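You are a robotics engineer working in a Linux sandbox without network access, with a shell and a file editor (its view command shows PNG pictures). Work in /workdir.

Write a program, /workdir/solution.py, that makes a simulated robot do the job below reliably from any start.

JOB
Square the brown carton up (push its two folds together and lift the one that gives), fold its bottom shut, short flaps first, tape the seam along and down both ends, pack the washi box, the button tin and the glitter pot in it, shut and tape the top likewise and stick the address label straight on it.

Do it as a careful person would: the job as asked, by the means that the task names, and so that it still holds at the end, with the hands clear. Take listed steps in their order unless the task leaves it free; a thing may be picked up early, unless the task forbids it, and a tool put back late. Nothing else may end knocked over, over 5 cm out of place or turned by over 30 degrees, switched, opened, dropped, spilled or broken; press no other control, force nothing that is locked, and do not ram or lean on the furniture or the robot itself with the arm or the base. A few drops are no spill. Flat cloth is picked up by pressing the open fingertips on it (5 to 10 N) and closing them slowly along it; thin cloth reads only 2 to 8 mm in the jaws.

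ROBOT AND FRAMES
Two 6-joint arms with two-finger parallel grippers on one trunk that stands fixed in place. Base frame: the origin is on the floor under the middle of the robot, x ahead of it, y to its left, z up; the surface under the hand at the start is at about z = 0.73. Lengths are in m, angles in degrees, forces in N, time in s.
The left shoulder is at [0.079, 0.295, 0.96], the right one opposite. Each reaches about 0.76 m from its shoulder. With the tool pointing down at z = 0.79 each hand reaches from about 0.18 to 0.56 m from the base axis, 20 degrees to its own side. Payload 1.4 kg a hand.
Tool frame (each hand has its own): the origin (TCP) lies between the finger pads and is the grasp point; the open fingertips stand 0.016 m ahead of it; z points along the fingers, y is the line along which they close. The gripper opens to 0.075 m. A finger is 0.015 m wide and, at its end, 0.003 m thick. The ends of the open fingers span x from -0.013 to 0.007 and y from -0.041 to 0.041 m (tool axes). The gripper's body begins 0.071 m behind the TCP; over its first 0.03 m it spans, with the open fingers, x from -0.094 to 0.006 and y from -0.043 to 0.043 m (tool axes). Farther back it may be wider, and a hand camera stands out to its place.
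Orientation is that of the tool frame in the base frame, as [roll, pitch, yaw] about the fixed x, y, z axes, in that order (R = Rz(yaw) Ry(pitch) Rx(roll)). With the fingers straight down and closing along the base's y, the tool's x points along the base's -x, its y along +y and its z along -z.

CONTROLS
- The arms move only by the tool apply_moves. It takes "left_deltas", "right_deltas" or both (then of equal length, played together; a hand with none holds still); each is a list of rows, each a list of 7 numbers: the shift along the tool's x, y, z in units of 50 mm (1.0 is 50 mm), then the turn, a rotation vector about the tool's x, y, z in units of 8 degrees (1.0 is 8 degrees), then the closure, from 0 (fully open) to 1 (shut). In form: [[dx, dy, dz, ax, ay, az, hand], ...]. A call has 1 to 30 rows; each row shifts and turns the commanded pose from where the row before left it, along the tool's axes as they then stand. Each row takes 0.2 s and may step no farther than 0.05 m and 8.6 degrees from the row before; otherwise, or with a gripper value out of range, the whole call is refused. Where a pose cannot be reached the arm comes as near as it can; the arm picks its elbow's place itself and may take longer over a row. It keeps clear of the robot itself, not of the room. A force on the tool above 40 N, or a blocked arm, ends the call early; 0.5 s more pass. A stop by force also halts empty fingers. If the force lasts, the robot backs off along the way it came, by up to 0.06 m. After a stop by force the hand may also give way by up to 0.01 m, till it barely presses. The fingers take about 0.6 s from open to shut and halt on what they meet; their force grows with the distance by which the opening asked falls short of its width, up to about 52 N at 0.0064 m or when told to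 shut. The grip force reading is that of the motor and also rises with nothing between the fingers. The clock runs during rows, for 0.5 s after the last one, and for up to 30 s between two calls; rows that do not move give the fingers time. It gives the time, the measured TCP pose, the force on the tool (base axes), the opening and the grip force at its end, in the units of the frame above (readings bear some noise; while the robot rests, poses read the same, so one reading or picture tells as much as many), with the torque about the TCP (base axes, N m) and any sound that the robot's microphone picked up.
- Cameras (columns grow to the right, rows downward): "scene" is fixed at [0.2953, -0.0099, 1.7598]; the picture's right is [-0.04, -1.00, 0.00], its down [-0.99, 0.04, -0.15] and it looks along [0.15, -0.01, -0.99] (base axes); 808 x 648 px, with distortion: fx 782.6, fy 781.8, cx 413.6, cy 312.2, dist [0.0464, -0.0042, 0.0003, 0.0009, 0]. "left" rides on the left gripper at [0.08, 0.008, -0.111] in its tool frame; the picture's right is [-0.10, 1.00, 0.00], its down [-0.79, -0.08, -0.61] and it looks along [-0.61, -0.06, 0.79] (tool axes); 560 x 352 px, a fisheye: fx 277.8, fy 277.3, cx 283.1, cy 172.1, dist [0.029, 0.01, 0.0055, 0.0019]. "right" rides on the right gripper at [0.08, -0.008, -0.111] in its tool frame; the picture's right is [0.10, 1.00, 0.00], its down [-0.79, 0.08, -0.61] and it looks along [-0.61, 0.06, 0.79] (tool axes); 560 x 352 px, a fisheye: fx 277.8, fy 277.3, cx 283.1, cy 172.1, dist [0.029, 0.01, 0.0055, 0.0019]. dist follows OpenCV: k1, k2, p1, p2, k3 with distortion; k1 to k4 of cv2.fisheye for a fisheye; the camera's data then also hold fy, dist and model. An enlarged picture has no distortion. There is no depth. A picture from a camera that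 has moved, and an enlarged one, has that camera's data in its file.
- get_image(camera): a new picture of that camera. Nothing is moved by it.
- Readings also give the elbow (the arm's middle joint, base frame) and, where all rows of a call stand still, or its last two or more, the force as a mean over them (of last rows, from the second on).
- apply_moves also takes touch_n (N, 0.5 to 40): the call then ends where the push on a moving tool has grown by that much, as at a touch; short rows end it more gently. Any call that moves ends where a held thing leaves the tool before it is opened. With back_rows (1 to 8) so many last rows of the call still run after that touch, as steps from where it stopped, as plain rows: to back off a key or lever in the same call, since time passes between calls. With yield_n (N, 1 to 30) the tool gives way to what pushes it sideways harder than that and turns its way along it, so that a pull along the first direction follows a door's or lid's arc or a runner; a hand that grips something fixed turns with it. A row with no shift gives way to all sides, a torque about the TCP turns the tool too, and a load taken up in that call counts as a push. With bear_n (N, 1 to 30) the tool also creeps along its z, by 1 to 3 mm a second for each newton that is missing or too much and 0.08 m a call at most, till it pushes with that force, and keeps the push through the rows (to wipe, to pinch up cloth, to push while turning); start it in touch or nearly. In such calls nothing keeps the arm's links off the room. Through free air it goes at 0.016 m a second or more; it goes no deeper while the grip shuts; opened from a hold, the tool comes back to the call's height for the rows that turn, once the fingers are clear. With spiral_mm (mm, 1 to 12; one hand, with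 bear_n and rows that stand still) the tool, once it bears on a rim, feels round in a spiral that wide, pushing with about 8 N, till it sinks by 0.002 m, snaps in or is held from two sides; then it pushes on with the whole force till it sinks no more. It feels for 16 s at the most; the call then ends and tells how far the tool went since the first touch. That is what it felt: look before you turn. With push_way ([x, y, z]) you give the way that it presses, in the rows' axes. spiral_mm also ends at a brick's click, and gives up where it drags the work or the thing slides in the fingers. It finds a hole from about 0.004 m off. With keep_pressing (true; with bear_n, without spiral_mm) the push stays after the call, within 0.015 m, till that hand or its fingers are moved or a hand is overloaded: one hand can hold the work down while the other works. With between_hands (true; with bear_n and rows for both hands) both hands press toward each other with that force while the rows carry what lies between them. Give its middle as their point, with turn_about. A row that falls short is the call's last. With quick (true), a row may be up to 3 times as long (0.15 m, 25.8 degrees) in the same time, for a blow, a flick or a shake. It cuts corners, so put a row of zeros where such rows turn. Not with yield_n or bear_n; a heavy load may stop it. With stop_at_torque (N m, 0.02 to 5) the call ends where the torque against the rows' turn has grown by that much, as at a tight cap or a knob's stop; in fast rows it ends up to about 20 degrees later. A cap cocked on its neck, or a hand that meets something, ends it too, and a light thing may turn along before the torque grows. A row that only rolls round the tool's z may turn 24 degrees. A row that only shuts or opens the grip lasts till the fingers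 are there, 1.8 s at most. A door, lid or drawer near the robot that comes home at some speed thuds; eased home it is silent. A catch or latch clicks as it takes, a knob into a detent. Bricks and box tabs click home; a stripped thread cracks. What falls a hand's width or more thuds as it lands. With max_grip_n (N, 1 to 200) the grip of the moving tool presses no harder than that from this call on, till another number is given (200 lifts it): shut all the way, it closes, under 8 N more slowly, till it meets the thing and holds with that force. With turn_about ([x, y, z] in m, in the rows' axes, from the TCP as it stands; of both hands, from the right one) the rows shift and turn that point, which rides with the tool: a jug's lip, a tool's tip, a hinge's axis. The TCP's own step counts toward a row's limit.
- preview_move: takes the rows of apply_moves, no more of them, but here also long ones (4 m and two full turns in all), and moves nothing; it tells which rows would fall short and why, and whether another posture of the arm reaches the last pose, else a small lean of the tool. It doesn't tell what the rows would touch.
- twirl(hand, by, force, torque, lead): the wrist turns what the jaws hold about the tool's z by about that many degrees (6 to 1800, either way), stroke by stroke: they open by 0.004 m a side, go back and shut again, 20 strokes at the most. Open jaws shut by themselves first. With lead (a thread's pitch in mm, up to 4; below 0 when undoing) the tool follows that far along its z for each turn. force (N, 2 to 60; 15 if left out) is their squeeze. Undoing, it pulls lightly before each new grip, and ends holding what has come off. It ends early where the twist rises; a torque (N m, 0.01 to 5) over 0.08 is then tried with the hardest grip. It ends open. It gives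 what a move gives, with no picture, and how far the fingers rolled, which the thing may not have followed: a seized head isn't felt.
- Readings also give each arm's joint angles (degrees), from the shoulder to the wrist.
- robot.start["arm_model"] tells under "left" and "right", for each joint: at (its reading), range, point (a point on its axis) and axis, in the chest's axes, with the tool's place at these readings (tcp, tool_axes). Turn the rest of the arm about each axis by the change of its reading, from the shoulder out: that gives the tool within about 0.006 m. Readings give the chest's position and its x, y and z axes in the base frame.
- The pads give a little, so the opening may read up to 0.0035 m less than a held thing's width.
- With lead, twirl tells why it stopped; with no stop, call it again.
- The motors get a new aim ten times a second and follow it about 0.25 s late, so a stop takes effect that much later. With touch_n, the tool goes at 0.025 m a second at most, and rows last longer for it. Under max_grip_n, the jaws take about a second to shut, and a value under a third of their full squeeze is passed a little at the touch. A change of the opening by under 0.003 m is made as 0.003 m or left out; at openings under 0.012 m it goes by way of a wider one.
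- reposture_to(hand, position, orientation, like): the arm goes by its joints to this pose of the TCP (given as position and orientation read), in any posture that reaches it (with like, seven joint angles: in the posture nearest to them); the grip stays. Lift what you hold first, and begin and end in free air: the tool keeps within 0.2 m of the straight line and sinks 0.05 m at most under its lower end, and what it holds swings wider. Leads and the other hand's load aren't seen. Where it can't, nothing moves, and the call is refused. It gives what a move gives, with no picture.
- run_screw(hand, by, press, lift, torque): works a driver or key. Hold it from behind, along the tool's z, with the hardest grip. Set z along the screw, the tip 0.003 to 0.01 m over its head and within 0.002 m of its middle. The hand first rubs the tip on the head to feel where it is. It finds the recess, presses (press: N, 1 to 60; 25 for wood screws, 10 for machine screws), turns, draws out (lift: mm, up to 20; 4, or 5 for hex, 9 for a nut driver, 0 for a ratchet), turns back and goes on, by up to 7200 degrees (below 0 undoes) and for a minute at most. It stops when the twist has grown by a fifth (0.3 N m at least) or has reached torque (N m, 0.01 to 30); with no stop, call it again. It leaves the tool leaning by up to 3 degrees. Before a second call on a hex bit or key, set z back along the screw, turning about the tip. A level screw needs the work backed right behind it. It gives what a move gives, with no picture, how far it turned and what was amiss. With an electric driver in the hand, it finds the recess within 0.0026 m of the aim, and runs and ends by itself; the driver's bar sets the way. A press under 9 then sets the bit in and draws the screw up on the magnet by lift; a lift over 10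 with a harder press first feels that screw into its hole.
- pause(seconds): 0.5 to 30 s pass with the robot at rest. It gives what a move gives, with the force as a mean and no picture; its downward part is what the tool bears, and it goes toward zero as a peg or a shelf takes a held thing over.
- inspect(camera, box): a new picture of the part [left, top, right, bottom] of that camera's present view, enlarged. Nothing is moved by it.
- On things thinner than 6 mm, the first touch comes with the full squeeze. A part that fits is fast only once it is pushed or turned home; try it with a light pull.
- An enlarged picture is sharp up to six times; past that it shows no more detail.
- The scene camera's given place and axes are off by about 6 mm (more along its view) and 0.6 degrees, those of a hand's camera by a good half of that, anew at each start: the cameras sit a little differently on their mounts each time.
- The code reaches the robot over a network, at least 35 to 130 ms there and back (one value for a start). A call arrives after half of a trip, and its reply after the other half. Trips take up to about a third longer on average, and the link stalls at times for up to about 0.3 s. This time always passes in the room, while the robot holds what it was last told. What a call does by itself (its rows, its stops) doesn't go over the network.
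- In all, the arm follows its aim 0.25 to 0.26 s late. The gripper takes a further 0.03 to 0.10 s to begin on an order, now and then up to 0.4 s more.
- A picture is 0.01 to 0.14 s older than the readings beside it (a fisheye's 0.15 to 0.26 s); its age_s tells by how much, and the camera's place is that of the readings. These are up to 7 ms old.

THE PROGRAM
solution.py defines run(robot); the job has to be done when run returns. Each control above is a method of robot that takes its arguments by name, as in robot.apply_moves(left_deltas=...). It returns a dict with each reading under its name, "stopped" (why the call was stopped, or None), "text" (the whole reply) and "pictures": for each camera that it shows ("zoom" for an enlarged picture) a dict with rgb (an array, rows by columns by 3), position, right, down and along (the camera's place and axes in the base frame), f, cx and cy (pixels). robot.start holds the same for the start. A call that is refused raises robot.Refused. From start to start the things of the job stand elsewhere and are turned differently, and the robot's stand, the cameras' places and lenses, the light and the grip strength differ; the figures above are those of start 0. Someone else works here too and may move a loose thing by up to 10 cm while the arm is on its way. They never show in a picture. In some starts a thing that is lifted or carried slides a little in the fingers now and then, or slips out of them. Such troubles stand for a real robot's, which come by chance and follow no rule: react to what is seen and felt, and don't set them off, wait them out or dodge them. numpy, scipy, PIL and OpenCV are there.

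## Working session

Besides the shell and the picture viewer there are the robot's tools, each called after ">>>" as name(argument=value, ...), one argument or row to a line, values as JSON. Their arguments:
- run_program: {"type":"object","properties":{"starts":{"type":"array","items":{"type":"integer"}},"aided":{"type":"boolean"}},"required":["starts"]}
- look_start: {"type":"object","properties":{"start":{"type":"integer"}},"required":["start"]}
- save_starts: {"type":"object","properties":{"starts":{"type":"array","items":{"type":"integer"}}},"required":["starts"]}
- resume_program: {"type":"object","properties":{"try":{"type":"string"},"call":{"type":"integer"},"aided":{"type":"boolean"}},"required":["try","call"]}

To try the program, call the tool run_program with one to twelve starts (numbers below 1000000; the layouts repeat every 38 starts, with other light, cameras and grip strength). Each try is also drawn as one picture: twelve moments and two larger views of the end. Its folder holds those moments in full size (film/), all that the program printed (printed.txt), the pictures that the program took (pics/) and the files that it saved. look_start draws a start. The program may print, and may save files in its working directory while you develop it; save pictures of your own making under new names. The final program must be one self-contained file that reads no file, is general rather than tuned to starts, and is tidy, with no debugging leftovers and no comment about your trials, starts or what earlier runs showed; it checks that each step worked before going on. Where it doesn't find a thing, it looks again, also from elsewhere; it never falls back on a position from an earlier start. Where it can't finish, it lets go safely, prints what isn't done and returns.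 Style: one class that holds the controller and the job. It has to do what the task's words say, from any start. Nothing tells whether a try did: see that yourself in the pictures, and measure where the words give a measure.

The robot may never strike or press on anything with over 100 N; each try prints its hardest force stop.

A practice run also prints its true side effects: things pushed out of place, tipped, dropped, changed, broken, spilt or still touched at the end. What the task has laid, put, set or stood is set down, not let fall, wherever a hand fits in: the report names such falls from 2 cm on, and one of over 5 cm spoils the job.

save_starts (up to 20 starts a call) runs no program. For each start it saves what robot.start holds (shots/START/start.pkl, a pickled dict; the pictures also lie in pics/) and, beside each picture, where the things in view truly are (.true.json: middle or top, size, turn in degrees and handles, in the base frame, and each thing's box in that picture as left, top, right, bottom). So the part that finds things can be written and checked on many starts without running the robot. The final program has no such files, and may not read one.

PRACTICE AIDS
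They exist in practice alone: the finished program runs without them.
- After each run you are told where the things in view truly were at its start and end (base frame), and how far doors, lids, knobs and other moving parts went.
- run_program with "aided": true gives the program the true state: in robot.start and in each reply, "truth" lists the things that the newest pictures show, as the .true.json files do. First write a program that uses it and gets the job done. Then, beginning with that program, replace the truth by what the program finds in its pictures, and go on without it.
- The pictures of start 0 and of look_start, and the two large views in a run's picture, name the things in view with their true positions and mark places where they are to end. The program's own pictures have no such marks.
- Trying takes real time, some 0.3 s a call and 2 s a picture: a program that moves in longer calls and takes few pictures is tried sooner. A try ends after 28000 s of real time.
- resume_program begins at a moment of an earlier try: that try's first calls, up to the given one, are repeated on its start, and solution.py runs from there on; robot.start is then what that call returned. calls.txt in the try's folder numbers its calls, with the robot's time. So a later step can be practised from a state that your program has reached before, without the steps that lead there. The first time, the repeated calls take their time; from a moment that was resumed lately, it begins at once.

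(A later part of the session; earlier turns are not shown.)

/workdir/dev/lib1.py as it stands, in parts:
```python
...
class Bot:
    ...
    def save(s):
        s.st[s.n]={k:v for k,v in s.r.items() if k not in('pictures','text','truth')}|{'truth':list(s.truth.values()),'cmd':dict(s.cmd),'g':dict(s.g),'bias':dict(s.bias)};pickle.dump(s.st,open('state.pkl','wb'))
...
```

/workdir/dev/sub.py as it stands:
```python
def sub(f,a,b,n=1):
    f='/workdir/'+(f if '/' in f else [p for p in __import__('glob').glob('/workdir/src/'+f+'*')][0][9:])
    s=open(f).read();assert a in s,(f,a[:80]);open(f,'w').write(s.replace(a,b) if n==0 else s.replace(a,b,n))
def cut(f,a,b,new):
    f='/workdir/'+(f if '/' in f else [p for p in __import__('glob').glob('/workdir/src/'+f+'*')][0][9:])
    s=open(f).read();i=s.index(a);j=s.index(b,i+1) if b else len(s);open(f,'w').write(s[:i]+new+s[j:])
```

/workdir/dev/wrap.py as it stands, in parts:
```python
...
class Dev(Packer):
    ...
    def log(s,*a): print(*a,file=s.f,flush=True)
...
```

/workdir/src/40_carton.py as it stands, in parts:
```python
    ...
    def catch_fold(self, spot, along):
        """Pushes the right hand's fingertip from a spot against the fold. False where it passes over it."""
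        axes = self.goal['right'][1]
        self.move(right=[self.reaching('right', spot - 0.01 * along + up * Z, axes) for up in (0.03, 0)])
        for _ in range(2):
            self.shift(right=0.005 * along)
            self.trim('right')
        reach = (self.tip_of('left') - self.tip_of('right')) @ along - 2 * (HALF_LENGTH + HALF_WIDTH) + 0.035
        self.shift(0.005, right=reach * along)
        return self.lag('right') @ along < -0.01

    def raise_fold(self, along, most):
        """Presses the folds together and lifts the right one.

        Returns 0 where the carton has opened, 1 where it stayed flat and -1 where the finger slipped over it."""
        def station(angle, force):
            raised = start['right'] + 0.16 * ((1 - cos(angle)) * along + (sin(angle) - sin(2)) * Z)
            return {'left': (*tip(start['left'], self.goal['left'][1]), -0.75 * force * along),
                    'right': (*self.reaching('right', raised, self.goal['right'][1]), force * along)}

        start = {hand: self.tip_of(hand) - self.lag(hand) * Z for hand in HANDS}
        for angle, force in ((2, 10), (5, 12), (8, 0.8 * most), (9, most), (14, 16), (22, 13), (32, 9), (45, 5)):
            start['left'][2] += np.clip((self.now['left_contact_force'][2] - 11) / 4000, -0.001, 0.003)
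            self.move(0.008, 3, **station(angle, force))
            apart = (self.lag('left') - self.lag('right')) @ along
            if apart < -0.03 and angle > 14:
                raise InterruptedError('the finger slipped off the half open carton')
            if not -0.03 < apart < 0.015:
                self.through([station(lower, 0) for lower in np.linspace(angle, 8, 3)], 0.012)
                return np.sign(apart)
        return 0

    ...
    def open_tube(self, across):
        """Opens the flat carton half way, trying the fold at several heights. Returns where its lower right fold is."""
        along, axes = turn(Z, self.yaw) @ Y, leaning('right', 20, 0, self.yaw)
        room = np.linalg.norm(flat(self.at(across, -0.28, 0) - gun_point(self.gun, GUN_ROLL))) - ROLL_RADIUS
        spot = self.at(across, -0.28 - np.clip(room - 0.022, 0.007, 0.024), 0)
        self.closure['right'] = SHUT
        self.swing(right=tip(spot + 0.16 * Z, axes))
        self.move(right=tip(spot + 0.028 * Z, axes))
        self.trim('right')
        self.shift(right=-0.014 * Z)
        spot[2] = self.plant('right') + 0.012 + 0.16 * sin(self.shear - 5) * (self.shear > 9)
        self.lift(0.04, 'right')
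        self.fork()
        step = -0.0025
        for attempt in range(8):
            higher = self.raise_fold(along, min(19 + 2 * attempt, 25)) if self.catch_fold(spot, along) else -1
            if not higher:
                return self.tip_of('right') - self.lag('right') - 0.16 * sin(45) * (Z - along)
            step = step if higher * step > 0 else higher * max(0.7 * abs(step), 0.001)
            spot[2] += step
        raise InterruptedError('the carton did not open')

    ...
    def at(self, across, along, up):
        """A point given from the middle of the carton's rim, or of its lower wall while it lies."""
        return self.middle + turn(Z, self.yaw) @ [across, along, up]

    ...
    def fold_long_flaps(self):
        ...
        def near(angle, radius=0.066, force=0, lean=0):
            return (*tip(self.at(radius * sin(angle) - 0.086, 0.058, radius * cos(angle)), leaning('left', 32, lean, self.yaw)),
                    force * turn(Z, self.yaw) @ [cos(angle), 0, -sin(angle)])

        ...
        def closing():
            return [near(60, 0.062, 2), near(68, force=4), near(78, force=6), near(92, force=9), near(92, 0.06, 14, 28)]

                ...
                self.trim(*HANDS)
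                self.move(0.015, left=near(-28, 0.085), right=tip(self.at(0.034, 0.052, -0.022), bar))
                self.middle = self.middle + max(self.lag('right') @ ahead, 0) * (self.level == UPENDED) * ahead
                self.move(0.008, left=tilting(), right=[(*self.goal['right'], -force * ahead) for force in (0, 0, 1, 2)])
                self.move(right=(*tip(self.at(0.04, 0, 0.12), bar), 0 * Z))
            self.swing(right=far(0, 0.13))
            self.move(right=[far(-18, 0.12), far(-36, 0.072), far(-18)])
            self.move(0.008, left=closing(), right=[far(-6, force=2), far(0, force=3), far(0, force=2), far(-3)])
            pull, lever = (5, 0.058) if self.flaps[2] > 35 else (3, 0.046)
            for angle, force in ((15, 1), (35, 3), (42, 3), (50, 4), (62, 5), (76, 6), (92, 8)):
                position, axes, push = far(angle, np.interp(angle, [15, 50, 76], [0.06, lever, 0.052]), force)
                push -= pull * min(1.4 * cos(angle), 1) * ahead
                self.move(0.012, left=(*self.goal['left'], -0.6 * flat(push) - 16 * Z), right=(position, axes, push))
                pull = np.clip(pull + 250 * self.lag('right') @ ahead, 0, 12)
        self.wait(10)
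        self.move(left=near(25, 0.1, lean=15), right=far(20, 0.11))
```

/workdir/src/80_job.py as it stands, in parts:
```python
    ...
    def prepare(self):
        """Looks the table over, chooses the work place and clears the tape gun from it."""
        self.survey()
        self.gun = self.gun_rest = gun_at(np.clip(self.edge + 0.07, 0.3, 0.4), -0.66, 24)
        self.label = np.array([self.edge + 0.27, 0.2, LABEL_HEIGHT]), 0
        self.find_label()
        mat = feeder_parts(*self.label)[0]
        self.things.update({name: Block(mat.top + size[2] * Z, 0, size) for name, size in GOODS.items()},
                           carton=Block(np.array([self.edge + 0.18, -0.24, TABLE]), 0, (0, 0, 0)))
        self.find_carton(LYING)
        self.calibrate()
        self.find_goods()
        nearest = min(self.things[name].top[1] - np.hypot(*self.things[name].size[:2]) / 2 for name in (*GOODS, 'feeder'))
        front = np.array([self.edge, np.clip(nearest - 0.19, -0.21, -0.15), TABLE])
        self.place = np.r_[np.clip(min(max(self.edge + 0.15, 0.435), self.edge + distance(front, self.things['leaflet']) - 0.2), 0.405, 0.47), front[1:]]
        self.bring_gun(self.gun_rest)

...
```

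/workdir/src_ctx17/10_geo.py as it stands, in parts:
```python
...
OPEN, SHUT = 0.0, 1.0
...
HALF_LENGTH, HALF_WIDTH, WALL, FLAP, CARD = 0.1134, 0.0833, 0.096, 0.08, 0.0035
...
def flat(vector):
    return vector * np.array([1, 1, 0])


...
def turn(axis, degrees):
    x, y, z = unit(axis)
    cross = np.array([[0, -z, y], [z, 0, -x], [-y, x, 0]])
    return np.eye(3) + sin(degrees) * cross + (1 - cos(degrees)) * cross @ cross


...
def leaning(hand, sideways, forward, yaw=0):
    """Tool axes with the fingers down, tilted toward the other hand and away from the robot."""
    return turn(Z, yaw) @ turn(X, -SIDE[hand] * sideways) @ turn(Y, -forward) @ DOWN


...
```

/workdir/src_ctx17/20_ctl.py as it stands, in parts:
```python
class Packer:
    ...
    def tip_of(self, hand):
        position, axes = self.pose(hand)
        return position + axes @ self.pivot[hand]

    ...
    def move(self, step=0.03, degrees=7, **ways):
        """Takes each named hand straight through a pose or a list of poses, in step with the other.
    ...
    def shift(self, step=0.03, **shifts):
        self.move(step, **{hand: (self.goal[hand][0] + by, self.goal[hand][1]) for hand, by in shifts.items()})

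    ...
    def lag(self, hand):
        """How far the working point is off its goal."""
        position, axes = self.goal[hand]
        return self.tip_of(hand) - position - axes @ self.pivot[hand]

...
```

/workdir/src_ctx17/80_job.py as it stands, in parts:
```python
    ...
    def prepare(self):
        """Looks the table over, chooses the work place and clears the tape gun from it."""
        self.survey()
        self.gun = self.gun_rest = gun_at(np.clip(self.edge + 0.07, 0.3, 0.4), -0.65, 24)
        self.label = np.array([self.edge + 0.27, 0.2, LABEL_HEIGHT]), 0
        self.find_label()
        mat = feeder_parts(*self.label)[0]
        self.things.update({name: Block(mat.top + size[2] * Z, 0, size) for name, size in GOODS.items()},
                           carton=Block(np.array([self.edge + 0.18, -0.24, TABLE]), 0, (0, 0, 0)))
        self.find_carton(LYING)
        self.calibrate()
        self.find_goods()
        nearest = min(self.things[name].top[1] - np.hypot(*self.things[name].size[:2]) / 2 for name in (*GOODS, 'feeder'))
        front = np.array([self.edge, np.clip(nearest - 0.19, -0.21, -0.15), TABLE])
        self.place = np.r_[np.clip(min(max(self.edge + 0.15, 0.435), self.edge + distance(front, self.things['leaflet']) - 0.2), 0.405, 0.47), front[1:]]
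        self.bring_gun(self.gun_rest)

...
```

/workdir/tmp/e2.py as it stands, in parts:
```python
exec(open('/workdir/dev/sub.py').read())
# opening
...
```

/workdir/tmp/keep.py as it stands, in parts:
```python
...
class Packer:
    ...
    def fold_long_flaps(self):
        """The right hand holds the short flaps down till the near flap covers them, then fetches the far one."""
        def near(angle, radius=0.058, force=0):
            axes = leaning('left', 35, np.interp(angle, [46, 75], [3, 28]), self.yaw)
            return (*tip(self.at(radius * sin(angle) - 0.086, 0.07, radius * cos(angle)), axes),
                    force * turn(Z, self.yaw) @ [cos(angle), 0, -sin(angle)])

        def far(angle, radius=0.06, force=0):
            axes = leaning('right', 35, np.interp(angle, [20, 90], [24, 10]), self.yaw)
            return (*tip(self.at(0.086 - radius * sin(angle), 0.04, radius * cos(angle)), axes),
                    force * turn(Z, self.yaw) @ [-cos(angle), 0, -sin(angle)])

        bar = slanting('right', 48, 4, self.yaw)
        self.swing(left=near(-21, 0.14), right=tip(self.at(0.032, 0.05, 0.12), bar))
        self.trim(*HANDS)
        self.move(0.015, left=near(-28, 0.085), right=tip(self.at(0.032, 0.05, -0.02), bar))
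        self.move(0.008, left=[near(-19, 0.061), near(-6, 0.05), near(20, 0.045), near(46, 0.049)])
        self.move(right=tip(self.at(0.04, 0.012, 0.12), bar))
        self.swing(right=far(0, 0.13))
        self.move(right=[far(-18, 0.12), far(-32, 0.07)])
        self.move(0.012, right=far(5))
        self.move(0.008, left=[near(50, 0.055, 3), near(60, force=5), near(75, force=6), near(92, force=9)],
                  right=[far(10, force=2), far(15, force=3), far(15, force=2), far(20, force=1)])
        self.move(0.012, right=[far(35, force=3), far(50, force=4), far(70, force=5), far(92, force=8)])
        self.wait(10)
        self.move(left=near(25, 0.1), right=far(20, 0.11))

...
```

```bash
cd /workdir && dev/lg2 108_start120 84 119 100 | grep -v "catch_fol:tr\|plant" | sed 's/ B \[.*\] \[/ [/; s/ o .*//' | awk '{print}' | head -48; dev/lg2 111_start148 675 677 330 | tail -4; for r in runs/10[567]_*; do sed 's/\[ */[/g; s/  */ /g; s/^ //' $r/log.txt | awk '/fold_long:sw r/{k=0} /fold_long:mo/{k++; if(k==2 && $4=="l") {match($0,/e \[[^]]*\]/); e=substr($0,RSTART+2,RLENGTH-2); match($0,/F \[[^]]*\]/); f=substr($0,RSTART+2,RLENGTH-2); split(e,a," "); split(f,b," "); printf "%d/%d ", a[3], b[3]}}'; done
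```

```text
85 115 open_tube:li r [415 -489 757] e [4 -1 -6] [0 -1 0] F [1 -1 -2]
86 116 catch_fol:mo r [410 -499 742] e [0 0 2] [1 -1 0] F [-1 0 1]
87 117 catch_fol:sh r [410 -494 738] e [-1 0 -2] [1 0 0] F [5 -4 -1]
89 119 catch_fol:sh r [410 -487 739] e [0 1 -1] [0 0 0] F [6 -4 -2]
91 123 catch_fol:sh r [409 -418 741] e [-1 -4 0] [-1 0 0] F [5 -3 -3]
wall 2 [0.38,-0.168,0.813] -92.0 0
92 124 catch_fol:mo r [411 -498 743] e [0 0 5] [-1 0 -1] F [0 0 1]
93 125 catch_fol:sh r [410 -494 739] e [-1 -1 1] [0 0 -1] F [4 -3 0]
95 127 catch_fol:sh r [411 -490 738] e [1 -2 0] [0 0 0] F [4 -3 -1]
97 131 catch_fol:sh r [409 -421 737] e [-1 -7 -1] [-1 0 1] F [4 -5 -2]
wall 2 [0.381,-0.148,0.814] -92.0 0
98 132 catch_fol:mo r [411 -496 739] e [1 3 3] [0 0 -1] F [-1 0 1]
wall 2 [0.381,-0.148,0.813] -92.0 0
99 133 catch_fol:sh r [409 -491 735] e [-1 3 0] [0 0 0] F [4 -3 0]
101 134 catch_fol:sh r [410 -489 735] e [0 -1 0] [0 0 0] F [5 -3 -2]
103 139 catch_fol:sh r [410 -421 735] e [0 -7 -1] [-2 0 1] F [3 -5 -1]
wall 2 [0.381,-0.148,0.814] -92.0 0
104 140 catch_fol:mo r [413 -499 739] e [2 0 6] [0 0 -1] F [-4 3 4]
wall 2 [0.381,-0.148,0.813] -92.0 0
105 141 catch_fol:sh r [410 -493 735] e [0 1 2] [0 0 0] F [5 -3 2]
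107 142 catch_fol:sh r [409 -489 733] e [-1 -1 0] [0 0 0] F [3 -4 2]
109 147 catch_fol:sh r [413 -420 730] e [3 -7 -3] [-2 0 1] F [4 -4 -1]
wall 2 [0.381,-0.148,0.814] -91.0 0
110 148 catch_fol:mo r [413 -496 736] e [3 2 6] [0 0 0] F [-4 3 5]
wall 2 [0.382,-0.148,0.813] -91.0 0
111 149 catch_fol:sh r [414 -493 734] e [3 0 4] [0 0 0] F [3 -3 6]
113 151 catch_fol:sh r [412 -490 731] e [1 -2 1] [0 0 0] F [2 -3 10]
115 155 catch_fol:sh r [413 -436 727] e [3 -23 -3] [-5 -1 2] F [3 -10 9]
116 156 raise_fol:mo l [406 -58 744] e [-1 -3 8] [-2 0 -1] F [1 13 10]
116 156 raise_fol:mo r [417 -418 727] e [4 17 -3] [3 0 -1] F [-5 0 1]
wall 2 [0.383,-0.148,0.814] -91.0 0
117 157 raise_fol:mo l [407 -58 744] e [-1 -3 9] [-2 1 -1] F [4 11 11]
117 157 raise_fol:mo r [417 -417 732] e [4 18 -6] [3 -1 -1] F [0 -5 -1]
wall 2 [0.383,-0.147,0.815] -91.0 1
118 159 raise_fol:mo l [407 -60 745] e [-1 -4 10] [-2 1 -1] F [-2 17 8]
118 159 raise_fol:mo r [419 -414 741] e [6 20 -6] [4 -1 -1] F [4 -13 -2]
wall 2 [0.383,-0.145,0.817] -91.0 2
119 160 raise_fol:mo l [406 -61 746] e [-1 -6 11] [-2 1 -1] F [0 22 8]
119 160 raise_fol:mo r [420 -412 742] e [8 21 -8] [4 -2 -1] F [4 -17 -3]
wall 2 [0.383,-0.145,0.818] -90.0 2
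677 1249 fold_long:mo r [556 -122 896] e [13 1 9] [0 -3 0] F [1 -1 -1] o 0 m 60 stopped in row 15 (left hand): the force on the tool passed its limit at 47 N (the readings are from after the stop); the commanded pose is now the measured one stopped in row 15 (left hand):the force on the tool passed its limit at 47 N (the reading
wall 90 B [90,90,90,90] T [90,90,90,7] [0.465,-0.155,0.738] 92.0 90
trouble folding the long flaps stopped in row 15 (left hand): the force on the tool passed its limit 
recover
7/20 2/15 2/20 4/18 6/20 9/22 10/25 12/26 7/21 8/16 8/20 9/23 -29/0 -7/8 5/20 5/18 6/21 8/19 10/20 -5/4 -6/8 -3/8 -3/8 -2/9 -3/5 -3/8 1/15 3/19 3/18 5/22 7/19 8/24 11/23 13/26 5/16 -26/0 11/26 4/18 11/24 8/20 9/25 -7/12 -9/9 
```

```bash
cd /workdir && cat > dev/catchstat.py <<'EOF'
import re,glob,sys
for d in sorted(glob.glob('runs/'+sys.argv[1])):
    try: L=[re.sub(r'\[ +','[',re.sub(r' +',' ',l)).strip() for l in open(d+'/log.txt')]
    except: continue
    out=[];c=0;k=0;yl=0
    for l in L:
        m=re.match(r'(\d+) \d+ (\w+):(\w+) (\w) \[(.*?)\] e \[(.*?)\].*?F \[(.*?)\]',l)
        if not m: continue
        f,t,h=m.group(2,3,4);p,e,F=[list(map(int,m.group(i).split())) for i in(5,6,7)]
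        if h=='l': yl=p[1]
        if f=='plant' and h=='r': z0=p[2]
        if f=='stop_fold' and t=='sw': out.append('|')
        if f=='catch_fol' and t=='sh':
            c+=1;k=0
            if c%3==0: out.append(f'{yl-p[1]}@{p[2]-z0}({e[1]})')
        if f=='raise_fol' and h=='r' and t=='mo':
            k+=1
            if k==2: out.append(f'R{yl-p[1]}')
            if k==8: out.append('ok')
    print(d[5:],*out)
EOF
python3 dev/catchstat.py "10[568]_*" | cut -c1-230
```

```text
105_start100 | 375@10(-18) R371 ok
105_start103 | 368@12(-8) 368@9(-8) 367@7(-11) R361 ok 404@5(-45) R397 ok
105_start104 | 382@12(-22) | 380@11(-20) R376 ok
105_start106 | 374@10(-16) R369 ok
105_start109 | 374@10(-15) R367 ok
105_start110 | 369@12(-10) 369@9(-11) R364 ok
105_start111 | 371@12(-14) R365 ok
105_start79 | 364@12(-3) 374@7(-15) R367 ok 372@10(-16) R367 ok
105_start80 | 361@11(-2) 397@7(-39) R340 359@8(0) 364@6(-6) 366@6(-9) 396@4(-39) 385@3(-28) 375@2(-21) R318 | 362@11(-2) 361@9(-2) 398@7(-39) R394 ok
105_start99 | 364@11(-4) 373@7(-14) R367 ok
106_start115 | 371@10(-12) R365 ok
106_start116 | 373@11(-12) R367 ok
106_start118 | 360@11(-2) 361@6(-4) 362@3(-5) 363@1(-7) 364@0(-6) 395@-1(-38) R394 ok
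106_start119 | 376@10(-16) R371 ok
106_start120 | 365@11(-7) 365@8(-7) 367@5(-9) 368@5(-11) R357 ok 363@6(-6) 370@5(-12) R357 ok 363@6(-6) 363@5(-5) | 365@11(-6) 365@8(-6) 363@5(-7) 365@6(-7) 364@5(-5) 363@4(-8) 402@3(-45) R397 ok
106_start134 | 380@9(-21) R374 ok
106_start138 | 376@11(-18) R372 ok
106_start141 | 361@11(-3) 363@8(-4) 371@4(-11) 370@2(-12) R363 ok
106_start143 | 378@11(-20) R372 ok
106_start144 | 375@11(-15) R370 ok
106_start148 | 367@10(-8) 367@9(-9) 367@7(-9) 367@6(-9) 366@3(-8) 366@3(-8) 367@3(-8) 366@2(-11) R360 ok | 368@11(-8) 368@8(-8) 367@6(-9) 368@5(-8) 367@3(-7) 367@3(-8) 366@2(-5) 404@2(-46) R402 ok
106_start149 | 370@11(-15) R364 ok
108_start120 | 363@13(-4) 366@9(-7) 366@7(-7) 365@2(-7) 381@-1(-23) R359 ok | 366@12(-7) 366@9(-8) 365@6(-7) 383@4(-25) R359 ok | 366@11(-7) 366@10(-6) 365@6(-7) 366@2(-7) 403@2(-46) R397 ok
```

```bash
cd /workdir && cat > tmp/e3.py <<'EOF'
exec(open('/workdir/dev/sub.py').read())
cut('40',"        along, axes = turn(Z, self.yaw) @ Y, leaning('right', 20, 0","        self.closure['right'] = SHUT","""        spot, along, axes = self.at(across, -0.289, 0), turn(Z, self.yaw) @ Y, leaning('right', 20, 0, self.yaw)
""")
sub('80',"-0.66, 24)","-0.65, 24)")
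cut('40',"        reach = (self.tip_of('left')","    def raise_fold","""        slack = (self.tip_of('left') - self.tip_of('right')) @ along - 2 * (HALF_LENGTH + HALF_WIDTH)
        for step in (slack + 0.035, 0.01, 0.01, 0.01, 0.01, 0.01):
            self.shift(0.005, right=step * along)
            if self.lag('right') @ along < -0.015:
                return True
        return False

""")
sub('40',"near(92, force=9), near(92, 0.06, 14, 28)]","near(92, force=9)]")
sub('40',"""            pull, lever =""","""            position, axes, push = near(92, 0.06, 13, 28)
            self.move(0.008, left=(position + np.clip(self.lag('left')[2], -0.01, 0.014) * Z, axes, push))
            pull, lever =""")
sub('40',"-0.6 * flat(push) - 16 * Z","-0.6 * flat(push) - 15 * Z")
EOF
python3 tmp/e3.py; ls runs/109_start149/pics | head -3; python3 -c "
from PIL import Image
import glob
f=sorted(glob.glob('runs/109_start149/pics/*left.png'))[:2]
im=Image.new('RGB',(1120,352))
for i,k in enumerate(f): im.paste(Image.open(k),(560*i,0))
im.save('tmp/a.png')"
```

```text
499_left.json
499_left.png
503_zoom.json
```

View /workdir/tmp/a.png

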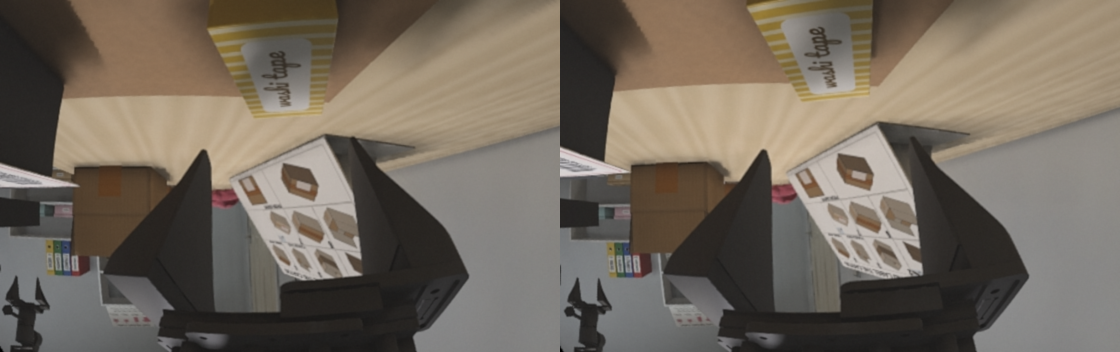

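```bash
cd /workdir && cat dev/ds.py | head -30; cat dev/bt.py
```

```text
# dataset access: for d in looks('076*','find_carton'): d['camera'] (developed), d['T'] (truth by name)
import sys,glob,pickle,os,json,time
sys.path.insert(0,'/workdir/dev');import cam
from PIL import Image
for _f in sorted(glob.glob('/workdir/src/1*.py')): exec(open(_f).read())
np.set_printoptions(precision=3,suppress=True,linewidth=200)
def records(run):
    f=open(run+'/looks.pkl','rb');R=[]
    try:
        while True: R.append(pickle.load(f))
    except EOFError: pass
    P=sorted(glob.glob(run+'/*.png'),key=lambda p:int(os.path.basename(p).split('_')[0]))
    for d,p in zip(R,P[len(P)-len(R):]): d['file']=p;d['run']=os.path.basename(run);d['T']={t['name']:t for t in d['truth'] or []};d['name']=d['run'].replace('_start','/')+':'+str(d['n'])
    return R
def looks(pattern='*',by=None):
    for run in sorted(glob.glob('/workdir/data/'+pattern)):
        R=records(run);W={}
        for d in R:
            if by and not any(b in list(dict.fromkeys(d['by']))[:2] for b in by.split()): continue
            k=d['cam']
            if k not in W: W[k]=(d.get('wood') or {}).get(k)
            if W[k] is None: W[k]=table_tint(cam.load(R[0]['file'] if k=='scene' else f'{run}/000_{k}.png'))
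            c=cam.load(d['file']);c['position']=c['position']-(d.get('eye_error') if k=='scene' and d.get('eye_error') is not None else 0);c['tints']=tints(c['rgb'])-W[k];d['camera']=c
            yield d
def draw(c,parts,color=(0,255,0),im=None):
    im=c['rgb'].copy() if im is None else im
    for p in parts: cv2.polylines(im,[cv2.convexHull((project(c,p)*16).astype(np.int32))],True,color,1,cv2.LINE_AA,4)
    return im
def crop(im,c,parts,pad=25):
    u=project(c,np.vstack(parts));m=(u.min(0)+u.max(0))/2;h=(u.max(0)-u.min(0)).max()/2+pad
# benchmark of the goods' fit: bt.py PATTERN name
exec(open('/workdir/dev/ds.py').read())
from multiprocessing import Pool
names=[n for n in GOODS if sys.argv[2] in n];_f=fit_solids;Q=[0]
def fit_solids(*a): r=_f(*a);Q[0]=r[1];return r
def one(run):
    out=[];last=None
    for d in looks(run):
      by=set(d['by'])
      if not by&{'find_thing','take','is_packed'}: continue
      if 'find_thing' in by and d['cam']=='scene':
          if last==d['n']-1: last=d['n'];continue
          last=d['n']
      for n in names:
        t=d['T'].get(n);c=d['camera']
        if not t or n not in d['things']: continue
        top=np.array(t['centre'])+GOODS[n][2]/2*Z;near=d['things'][n][0]
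        if 'is_packed' in by: a=(np.r_[d['middle'][:2],FLOOR+GOODS[n][2]],HALF_LENGTH,True);k='in'
        elif 'take' in by: a=(near,.12);k='take'
        else: a=(near,.25);k=c.get('model','scene')[:5]
        if np.linalg.norm((a[0]-top)[:2])>a[1] or k=='take' and np.linalg.norm((d['pose'][d['cam']][0]-top)[:2])>.05: continue
        r=fit_thing(c,n,*a);e=np.linalg.norm((r.top-top)[:2])*1000 if r else 999;y=abs(wrap(r.yaw-t['yaw'],180)) if r and n[0]=='w' else 0
        bad=e>25 or y>8
        out.append((d['name'],k,round(e),round(y),round(float(Q[0]),2),crop(overlay(c,[cuboid(*r)]) if r else c['rgb'],c,[cuboid(top,0,(.1,.1,.03))]) if bad else None))
    return out
R=sum(Pool(2).map(one,[os.path.basename(p) for p in sorted(glob.glob('/workdir/data/'+sys.argv[1]))],1),[])
for k in sorted({r[1] for r in R}):
    G=[r for r in R if r[1]==k and r[-1] is None]
    if G: print(k,len(G),'mm',np.percentile([r[2] for r in G],[50,90]),'deg',np.percentile([r[3] for r in G],[50,90]),'Q',np.percentile([r[4] for r in G],[0,10,50]))
B=[r for r in R if r[-1] is not None];print([r[:5] for r in B])
if B: show([r[-1] for r in B[:16]],8,170,[r[0] for r in B])
```

```bash
cd /workdir && ls && wc -l src/*.py && cat dev/mk2.sh && cat tmp/full.py && ls runs | tail -5
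```

```text
__pycache__
data
dev
pics
runs
shots
solution.py
src
src_ctx16
src_ctx17
src_ctx9
start0
tmp
   219 src/10_geo.py
    70 src/15_vis.py
   297 src/16_fit.py
   147 src/20_ctl.py
   132 src/30_see.py
   336 src/40_carton.py
   194 src/50_tape.py
   222 src/60_pack.py
   138 src/70_label.py
   147 src/80_job.py
  1902 total
#!/bin/bash
cd /workdir; cat src/[1-8]*.py dev/wrap.py - > solution.py; python3 dev/dry2.py
def run(robot):
    b=Dev(robot);b.go(*b.onward('prepare'))
107_start118
108_start120
109_start149
110_start148
111_start148
```

```bash
cd /workdir && cat src/80_job.py && cat src/20_ctl.py
```

```text
    # The job

    def recover(self):
        """Draws the hands back after a stop, and puts down what they still carry."""
        for height in (0.06, 0.04, 0.02, 0):
            self.sag = {hand: (np.zeros(3), np.eye(3)) for hand in HANDS}
            try:
                self.lift(height, *(hand for hand in HANDS if not self.parked(hand)))
                if self.hold is not None and self.now['right_opening'] > 0.01:
                    self.swing(right=self.gun_grasp(self.gun_rest, self.hold, 0.1))
                    self.lay_gun(self.gun_rest)
                self.hold, self.pivot['right'], self.load['right'] = None, FINGERTIP * Z, (0 * Z, 0 * Z)
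                for hand, (position, axes) in list(self.taken_from.items()):
                    if self.now[hand + '_opening'] > 0.01:
                        self.travel(hand, position + 0.06 * Z, axes)
                        self.set_down(hand, (position, axes))
                self.taken_from.clear()
                self.rise(*HANDS)
                return self.park()
            except (InterruptedError, self.robot.Refused):
                continue

    def insist(self, what, step, done, tries=4):
        """Repeats a step till a look shows that it has worked."""
        for _ in range(tries):
            try:
                step()
            except InterruptedError:
                self.recover()
            if done():
                return
        raise RuntimeError(f'{what} did not work')

    def find_goods(self):
        """Looks where the feeder and the goods that are not yet packed are."""
        self.find_label()
        for name in GOODS.keys() & self.things.keys():
            self.find_thing(name)

    def prepare(self):
        """Looks the table over, chooses the work place and clears the tape gun from it."""
        self.survey()
        self.gun = self.gun_rest = gun_at(np.clip(self.edge + 0.07, 0.3, 0.4), -0.65, 24)
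        self.label = np.array([self.edge + 0.27, 0.2, LABEL_HEIGHT]), 0
        self.find_label()
        mat = feeder_parts(*self.label)[0]
        self.things.update({name: Block(mat.top + size[2] * Z, 0, size) for name, size in GOODS.items()},
                           carton=Block(np.array([self.edge + 0.18, -0.24, TABLE]), 0, (0, 0, 0)))
        self.find_carton(LYING)
        self.calibrate()
        self.find_goods()
        nearest = min(self.things[name].top[1] - np.hypot(*self.things[name].size[:2]) / 2 for name in (*GOODS, 'feeder'))
        front = np.array([self.edge, np.clip(nearest - 0.19, -0.21, -0.15), TABLE])
        self.place = np.r_[np.clip(min(max(self.edge + 0.15, 0.435), self.edge + distance(front, self.things['leaflet']) - 0.2), 0.405, 0.47), front[1:]]
        self.bring_gun(self.gun_rest)

    def work_on_carton(self, what, step, done, *levels):
        """Repeats a step till a look at the carton shows that it has worked."""
        if not done():
            self.insist(what, step, lambda: self.find_carton(*levels) and done(), 7)

    def open_carton(self):
        def attempt():
            for _ in range(3):
                if self.shear < 20 and (np.linalg.norm(self.middle - place) > 0.025 or abs(self.yaw) > 10):
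                    self.slide_flat(place)
                    self.find_carton()
            self.square_up(next(gaps))

        place = np.r_[min(max(self.edge + 0.08, 0.415), self.place[0]), self.place[1:]]
        gaps = iter((0.018, 0.027, 0.014, 0.033) * 2)
        self.find_carton()
        self.work_on_carton('squaring the carton', attempt, lambda: self.shear > 75)
        self.work_on_carton('standing the carton up', self.stand_up, lambda: self.level == UPENDED, LYING, UPENDED)

    def fold(self):
        def squarely(step):
            if abs(self.yaw - 8) > 17 or np.linalg.norm((self.middle - self.place)[:2]) > 0.035:
                self.arrange(self.place, 8 - self.yaw)
            step()

        def short_flaps():
            if self.flaps[2:].max() > next(limits, -4):
                self.spread_long_flaps()
                self.find_carton()
            if np.ptp(self.flaps[:2]) > 25:
                self.fold_lone_flap(*(HANDS[flap] for flap in np.argsort(self.flaps[:2])))
            else:
                squarely(self.fold_short_flaps)

        limits = iter([1 if self.level == UPRIGHT else 5])
        self.work_on_carton('folding the short flaps', lambda: squarely(short_flaps), lambda: self.flaps[:2].min() > 45)
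        self.work_on_carton('folding the long flaps', lambda: squarely(self.fold_long_flaps), lambda: self.flaps[2:].min() > 35)

    def tape(self):
        """Tapes the seam from each end in turn. Where the tape does not take, the roller is run a little to either side."""
        def attempt():
            self.bring_gun(self.gun_rest)
            self.find_carton()
            self.fold()
            self.arrange(self.place, wrap(HEADING - self.yaw, 180))
            self.track = track + next(asides)
            self.tape_half()

        for by in (0, -180):
            self.arrange(self.place, wrap(HEADING - self.yaw, 180) + by)
            track, asides = self.track, iter((0, 0, 0.012, -0.012, 0, 0.024, -0.024, 0))
            self.insist('taping', attempt, self.half_taped, 8)

    def close_bottom(self):
        self.fold()
        self.tape()

    def turn_carton_over(self):
        self.arrange(self.place, wrap(HEADING - self.yaw, 180))
        self.work_on_carton('turning the carton over', self.turn_over, lambda: self.flaps[2:].max() < 35, UPENDED, UPRIGHT)
        self.level = UPRIGHT

    def pack_goods(self):
        """Packs the goods in their order, but those within reach before one that lies behind them."""
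        while rest := [name for name in GOODS if name in self.things]:
            self.find_goods()
            self.pack(next((name for name in rest if self.best_reach(name, self.things[name])[0] >= 1), rest[-1]))

    def close_top(self):
        self.find_carton()
        self.arrange(self.place, wrap(HEADING - self.yaw, 180))
        self.fold()
        self.tape()

    def put_gun_back(self):
        self.find_carton()
        self.arrange(self.place, 0)
        self.bring_gun(self.gun_home)

    def work(self):
        steps = [self.prepare, self.open_carton, self.close_bottom, self.turn_carton_over, self.pack_goods, self.close_top,
                 self.stick_label, self.put_gun_back]
        try:
            while steps:
                steps[0]()
                steps.pop(0)
            self.park()
        except (RuntimeError, InterruptedError, self.robot.Refused) as trouble:
            print(f'Stopped because {trouble}. Not done:', ', '.join(step.__name__.replace('_', ' ') for step in steps))
            self.recover()


class Packer:
    """Drives both arms through the job. A move that is stopped raises InterruptedError,
    and a step that cannot be finished RuntimeError."""

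    def __init__(self, robot):
        self.robot = robot
        self.now = robot.start
        self.aim = {hand: self.pose(hand) for hand in HANDS}
        self.closure = {hand: OPEN for hand in HANDS}
        self.goal = dict(self.aim)
        self.sag = {hand: (np.zeros(3), np.eye(3)) for hand in HANDS}
        self.push = {hand: np.zeros(3) for hand in HANDS}
        self.pivot = {hand: FINGERTIP * Z for hand in HANDS}
        self.load = {hand: (np.zeros(3), np.zeros(3)) for hand in HANDS}
        self.adrift = set()
        self.hold = self.gun_home = self.laid_label = None
        self.label_pressed = False
        self.things, self.wood, self.taken_from = {}, {}, {}
        self.eye_error = np.zeros(3)
        self.track = self.steer = 0

    # Moving

    def pose(self, hand):
        axes = Rotation.from_euler('xyz', self.now[hand + '_orientation'], degrees=True).as_matrix()
        return np.array(self.now[hand + '_position'], float), axes

    def tip_of(self, hand):
        position, axes = self.pose(hand)
        return position + axes @ self.pivot[hand]

    def reaching(self, hand, point, axes):
        """The pose that puts the hand's working point at a point."""
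        return point - axes @ self.pivot[hand], axes

    def play(self, poses, **limits):
        count = max(map(len, poses.values()), default=0)
        for first in range(0, count, 30):
            deltas = {}
            for hand, way in poses.items():
                rows = deltas[hand + '_deltas'] = []
                for position, axes in way[first:first + 30]:
                    at, facing = self.aim[hand]
                    rows.append([*(facing.T @ (position - at) / 0.05).tolist(),
                                 *(turn_vector(facing.T @ axes) / 8).tolist(), float(self.closure[hand])])
                    self.aim[hand] = position, axes
            self.now = self.robot.apply_moves(**deltas, **limits)
            shortfalls = [text for key, text in self.now.items() if ' hand out' in key]
            self.adrift.update(HANDS if shortfalls or self.now['stopped'] else ())
            if self.now['stopped'] or any(count > 1 or 'short by 0.0 m' not in text for text in shortfalls):
                for hand in poses:
                    self.aim[hand] = self.goal[hand] = self.pose(hand)
                raise InterruptedError(self.now['stopped'] or 'a pose was out of reach')

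    def move(self, step=0.03, degrees=7, **ways):
        """Takes each named hand straight through a pose or a list of poses, in step with the other.

        A pose may carry a third item, the force with which the hand pushes from there on."""
        ways = {hand: way if isinstance(way, list) else [way] for hand, way in ways.items()}
        poses = {hand: [self.aim[hand]] for hand in ways}
        for index in range(max(map(len, ways.values()), default=0)):
            legs = {}
            for hand, way in ways.items():
                position, axes, *push = way[min(index, len(way) - 1)]
                self.push[hand] = push[0] if push else self.push[hand]
                self.goal[hand] = position, axes = eased(hand, position, axes, self.pivot[hand])
                droop, twist = self.sag[hand]
                position, axes = eased(hand, position + droop, twist @ axes, self.pivot[hand])
                position, axes = pushing(hand, position, axes, [(self.pivot[hand], self.push[hand]), self.load[hand]])
                at, facing = poses[hand][-1]
                legs[hand] = at, facing, position - at, turn_vector(facing.T @ axes)
            count = max(1, *(int(np.ceil(max(np.linalg.norm(shift) / step, np.linalg.norm(roll) / degrees) - 1e-6))
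                             for _, _, shift, roll in legs.values()))
            for hand, (at, facing, shift, roll) in legs.items():
                poses[hand] += [(at + part * shift, facing @ Rotation.from_rotvec(part * roll, degrees=True).as_matrix())
                                for part in np.arange(1, count + 1) / count]
        self.play({hand: way[1:] for hand, way in poses.items()})

    def swing(self, **goals):
        """Takes each named hand to a pose by its joints, through free air."""
        ends = {}
        for hand, goal in goals.items():
            self.sag[hand], self.push[hand] = (np.zeros(3), np.eye(3)), np.zeros(3)
            self.goal[hand] = eased(hand, *goal[:2], self.pivot[hand])
            end = pushing(hand, *self.goal[hand], [self.load[hand]])
            ends[hand] = np.clip(joints(hand, *self.aim[hand])[0], *JOINT_RANGE.T), joints(hand, *end)[0]
        for count in range(1, 200):
            poses = {hand: [self.aim[hand]] + swept(hand, *ends[hand], count) for hand in ends}
            if all(np.linalg.norm(p[0] - q[0]) < 0.045 and np.linalg.norm(turn_vector(p[1].T @ q[1])) < 8.3
                   for way in poses.values() for p, q in zip(way, way[1:])):
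                break
        self.play({hand: way[1:] for hand, way in poses.items()})

    def shift(self, step=0.03, **shifts):
        self.move(step, **{hand: (self.goal[hand][0] + by, self.goal[hand][1]) for hand, by in shifts.items()})

    def lift(self, height, *hands):
        """Ends the hands' push and raises them."""
        self.push.update({hand: np.zeros(3) for hand in hands})
        self.shift(**{hand: height * Z for hand in hands})

    def lag(self, hand):
        """How far the working point is off its goal."""
        position, axes = self.goal[hand]
        return self.tip_of(hand) - position - axes @ self.pivot[hand]

    def trim(self, *hands):
        """Measures how far the soft arms hang off their goal in free air, and allows for it from here on."""
        for hand in hands:
            (position, axes), (wanted, facing), (droop, twist) = self.pose(hand), self.goal[hand], self.sag[hand]
            self.sag[hand] = droop + 0.8 * (wanted - position), twist @ Rotation.from_rotvec(
                0.8 * turn_vector(facing @ axes.T), degrees=True).as_matrix()
        self.move(**{hand: self.goal[hand] for hand in hands})

    def grip(self, force=200, **closures):
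        """Works the fingers. Where that is stopped, they do not stay closed on anything."""
        wider = {hand: min(closure, self.closure[hand]) for hand, closure in closures.items()}
        self.closure.update(closures)
        try:
            self.play({hand: [self.aim[hand]] for hand in closures}, max_grip_n=force)
        except InterruptedError:
            self.closure.update(wider)
            self.play({hand: [self.aim[hand]] for hand in closures})
            raise

    def wait(self, seconds):
        self.now = self.robot.pause(seconds=seconds)

    def park(self, *hands):
        """Takes the hands up and aside, out of the scene camera's view."""
        away = {hand: PARKED[hand] for hand in hands or HANDS if not self.parked(hand)}
        if away:
            self.swing(**away)
        for hand in sorted(self.adrift.intersection(hands or HANDS)):
            self.realign(hand)

    def parked(self, hand):
        return np.linalg.norm(self.goal[hand][0] - PARKED[hand][0]) < 0.001

    def realign(self, hand):
        """Gives a parked hand its pose outright: after a stop it is only roughly known where it aims."""
        self.aim[hand] = position, axes = PARKED[hand]
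        self.adrift.remove(hand)
        self.now = self.robot.reposture_to(hand=hand, position=position.tolist(), like=list(self.now[hand + '_joint angles']),
                                           orientation=Rotation.from_matrix(axes).as_euler('xyz', degrees=True).tolist())
```

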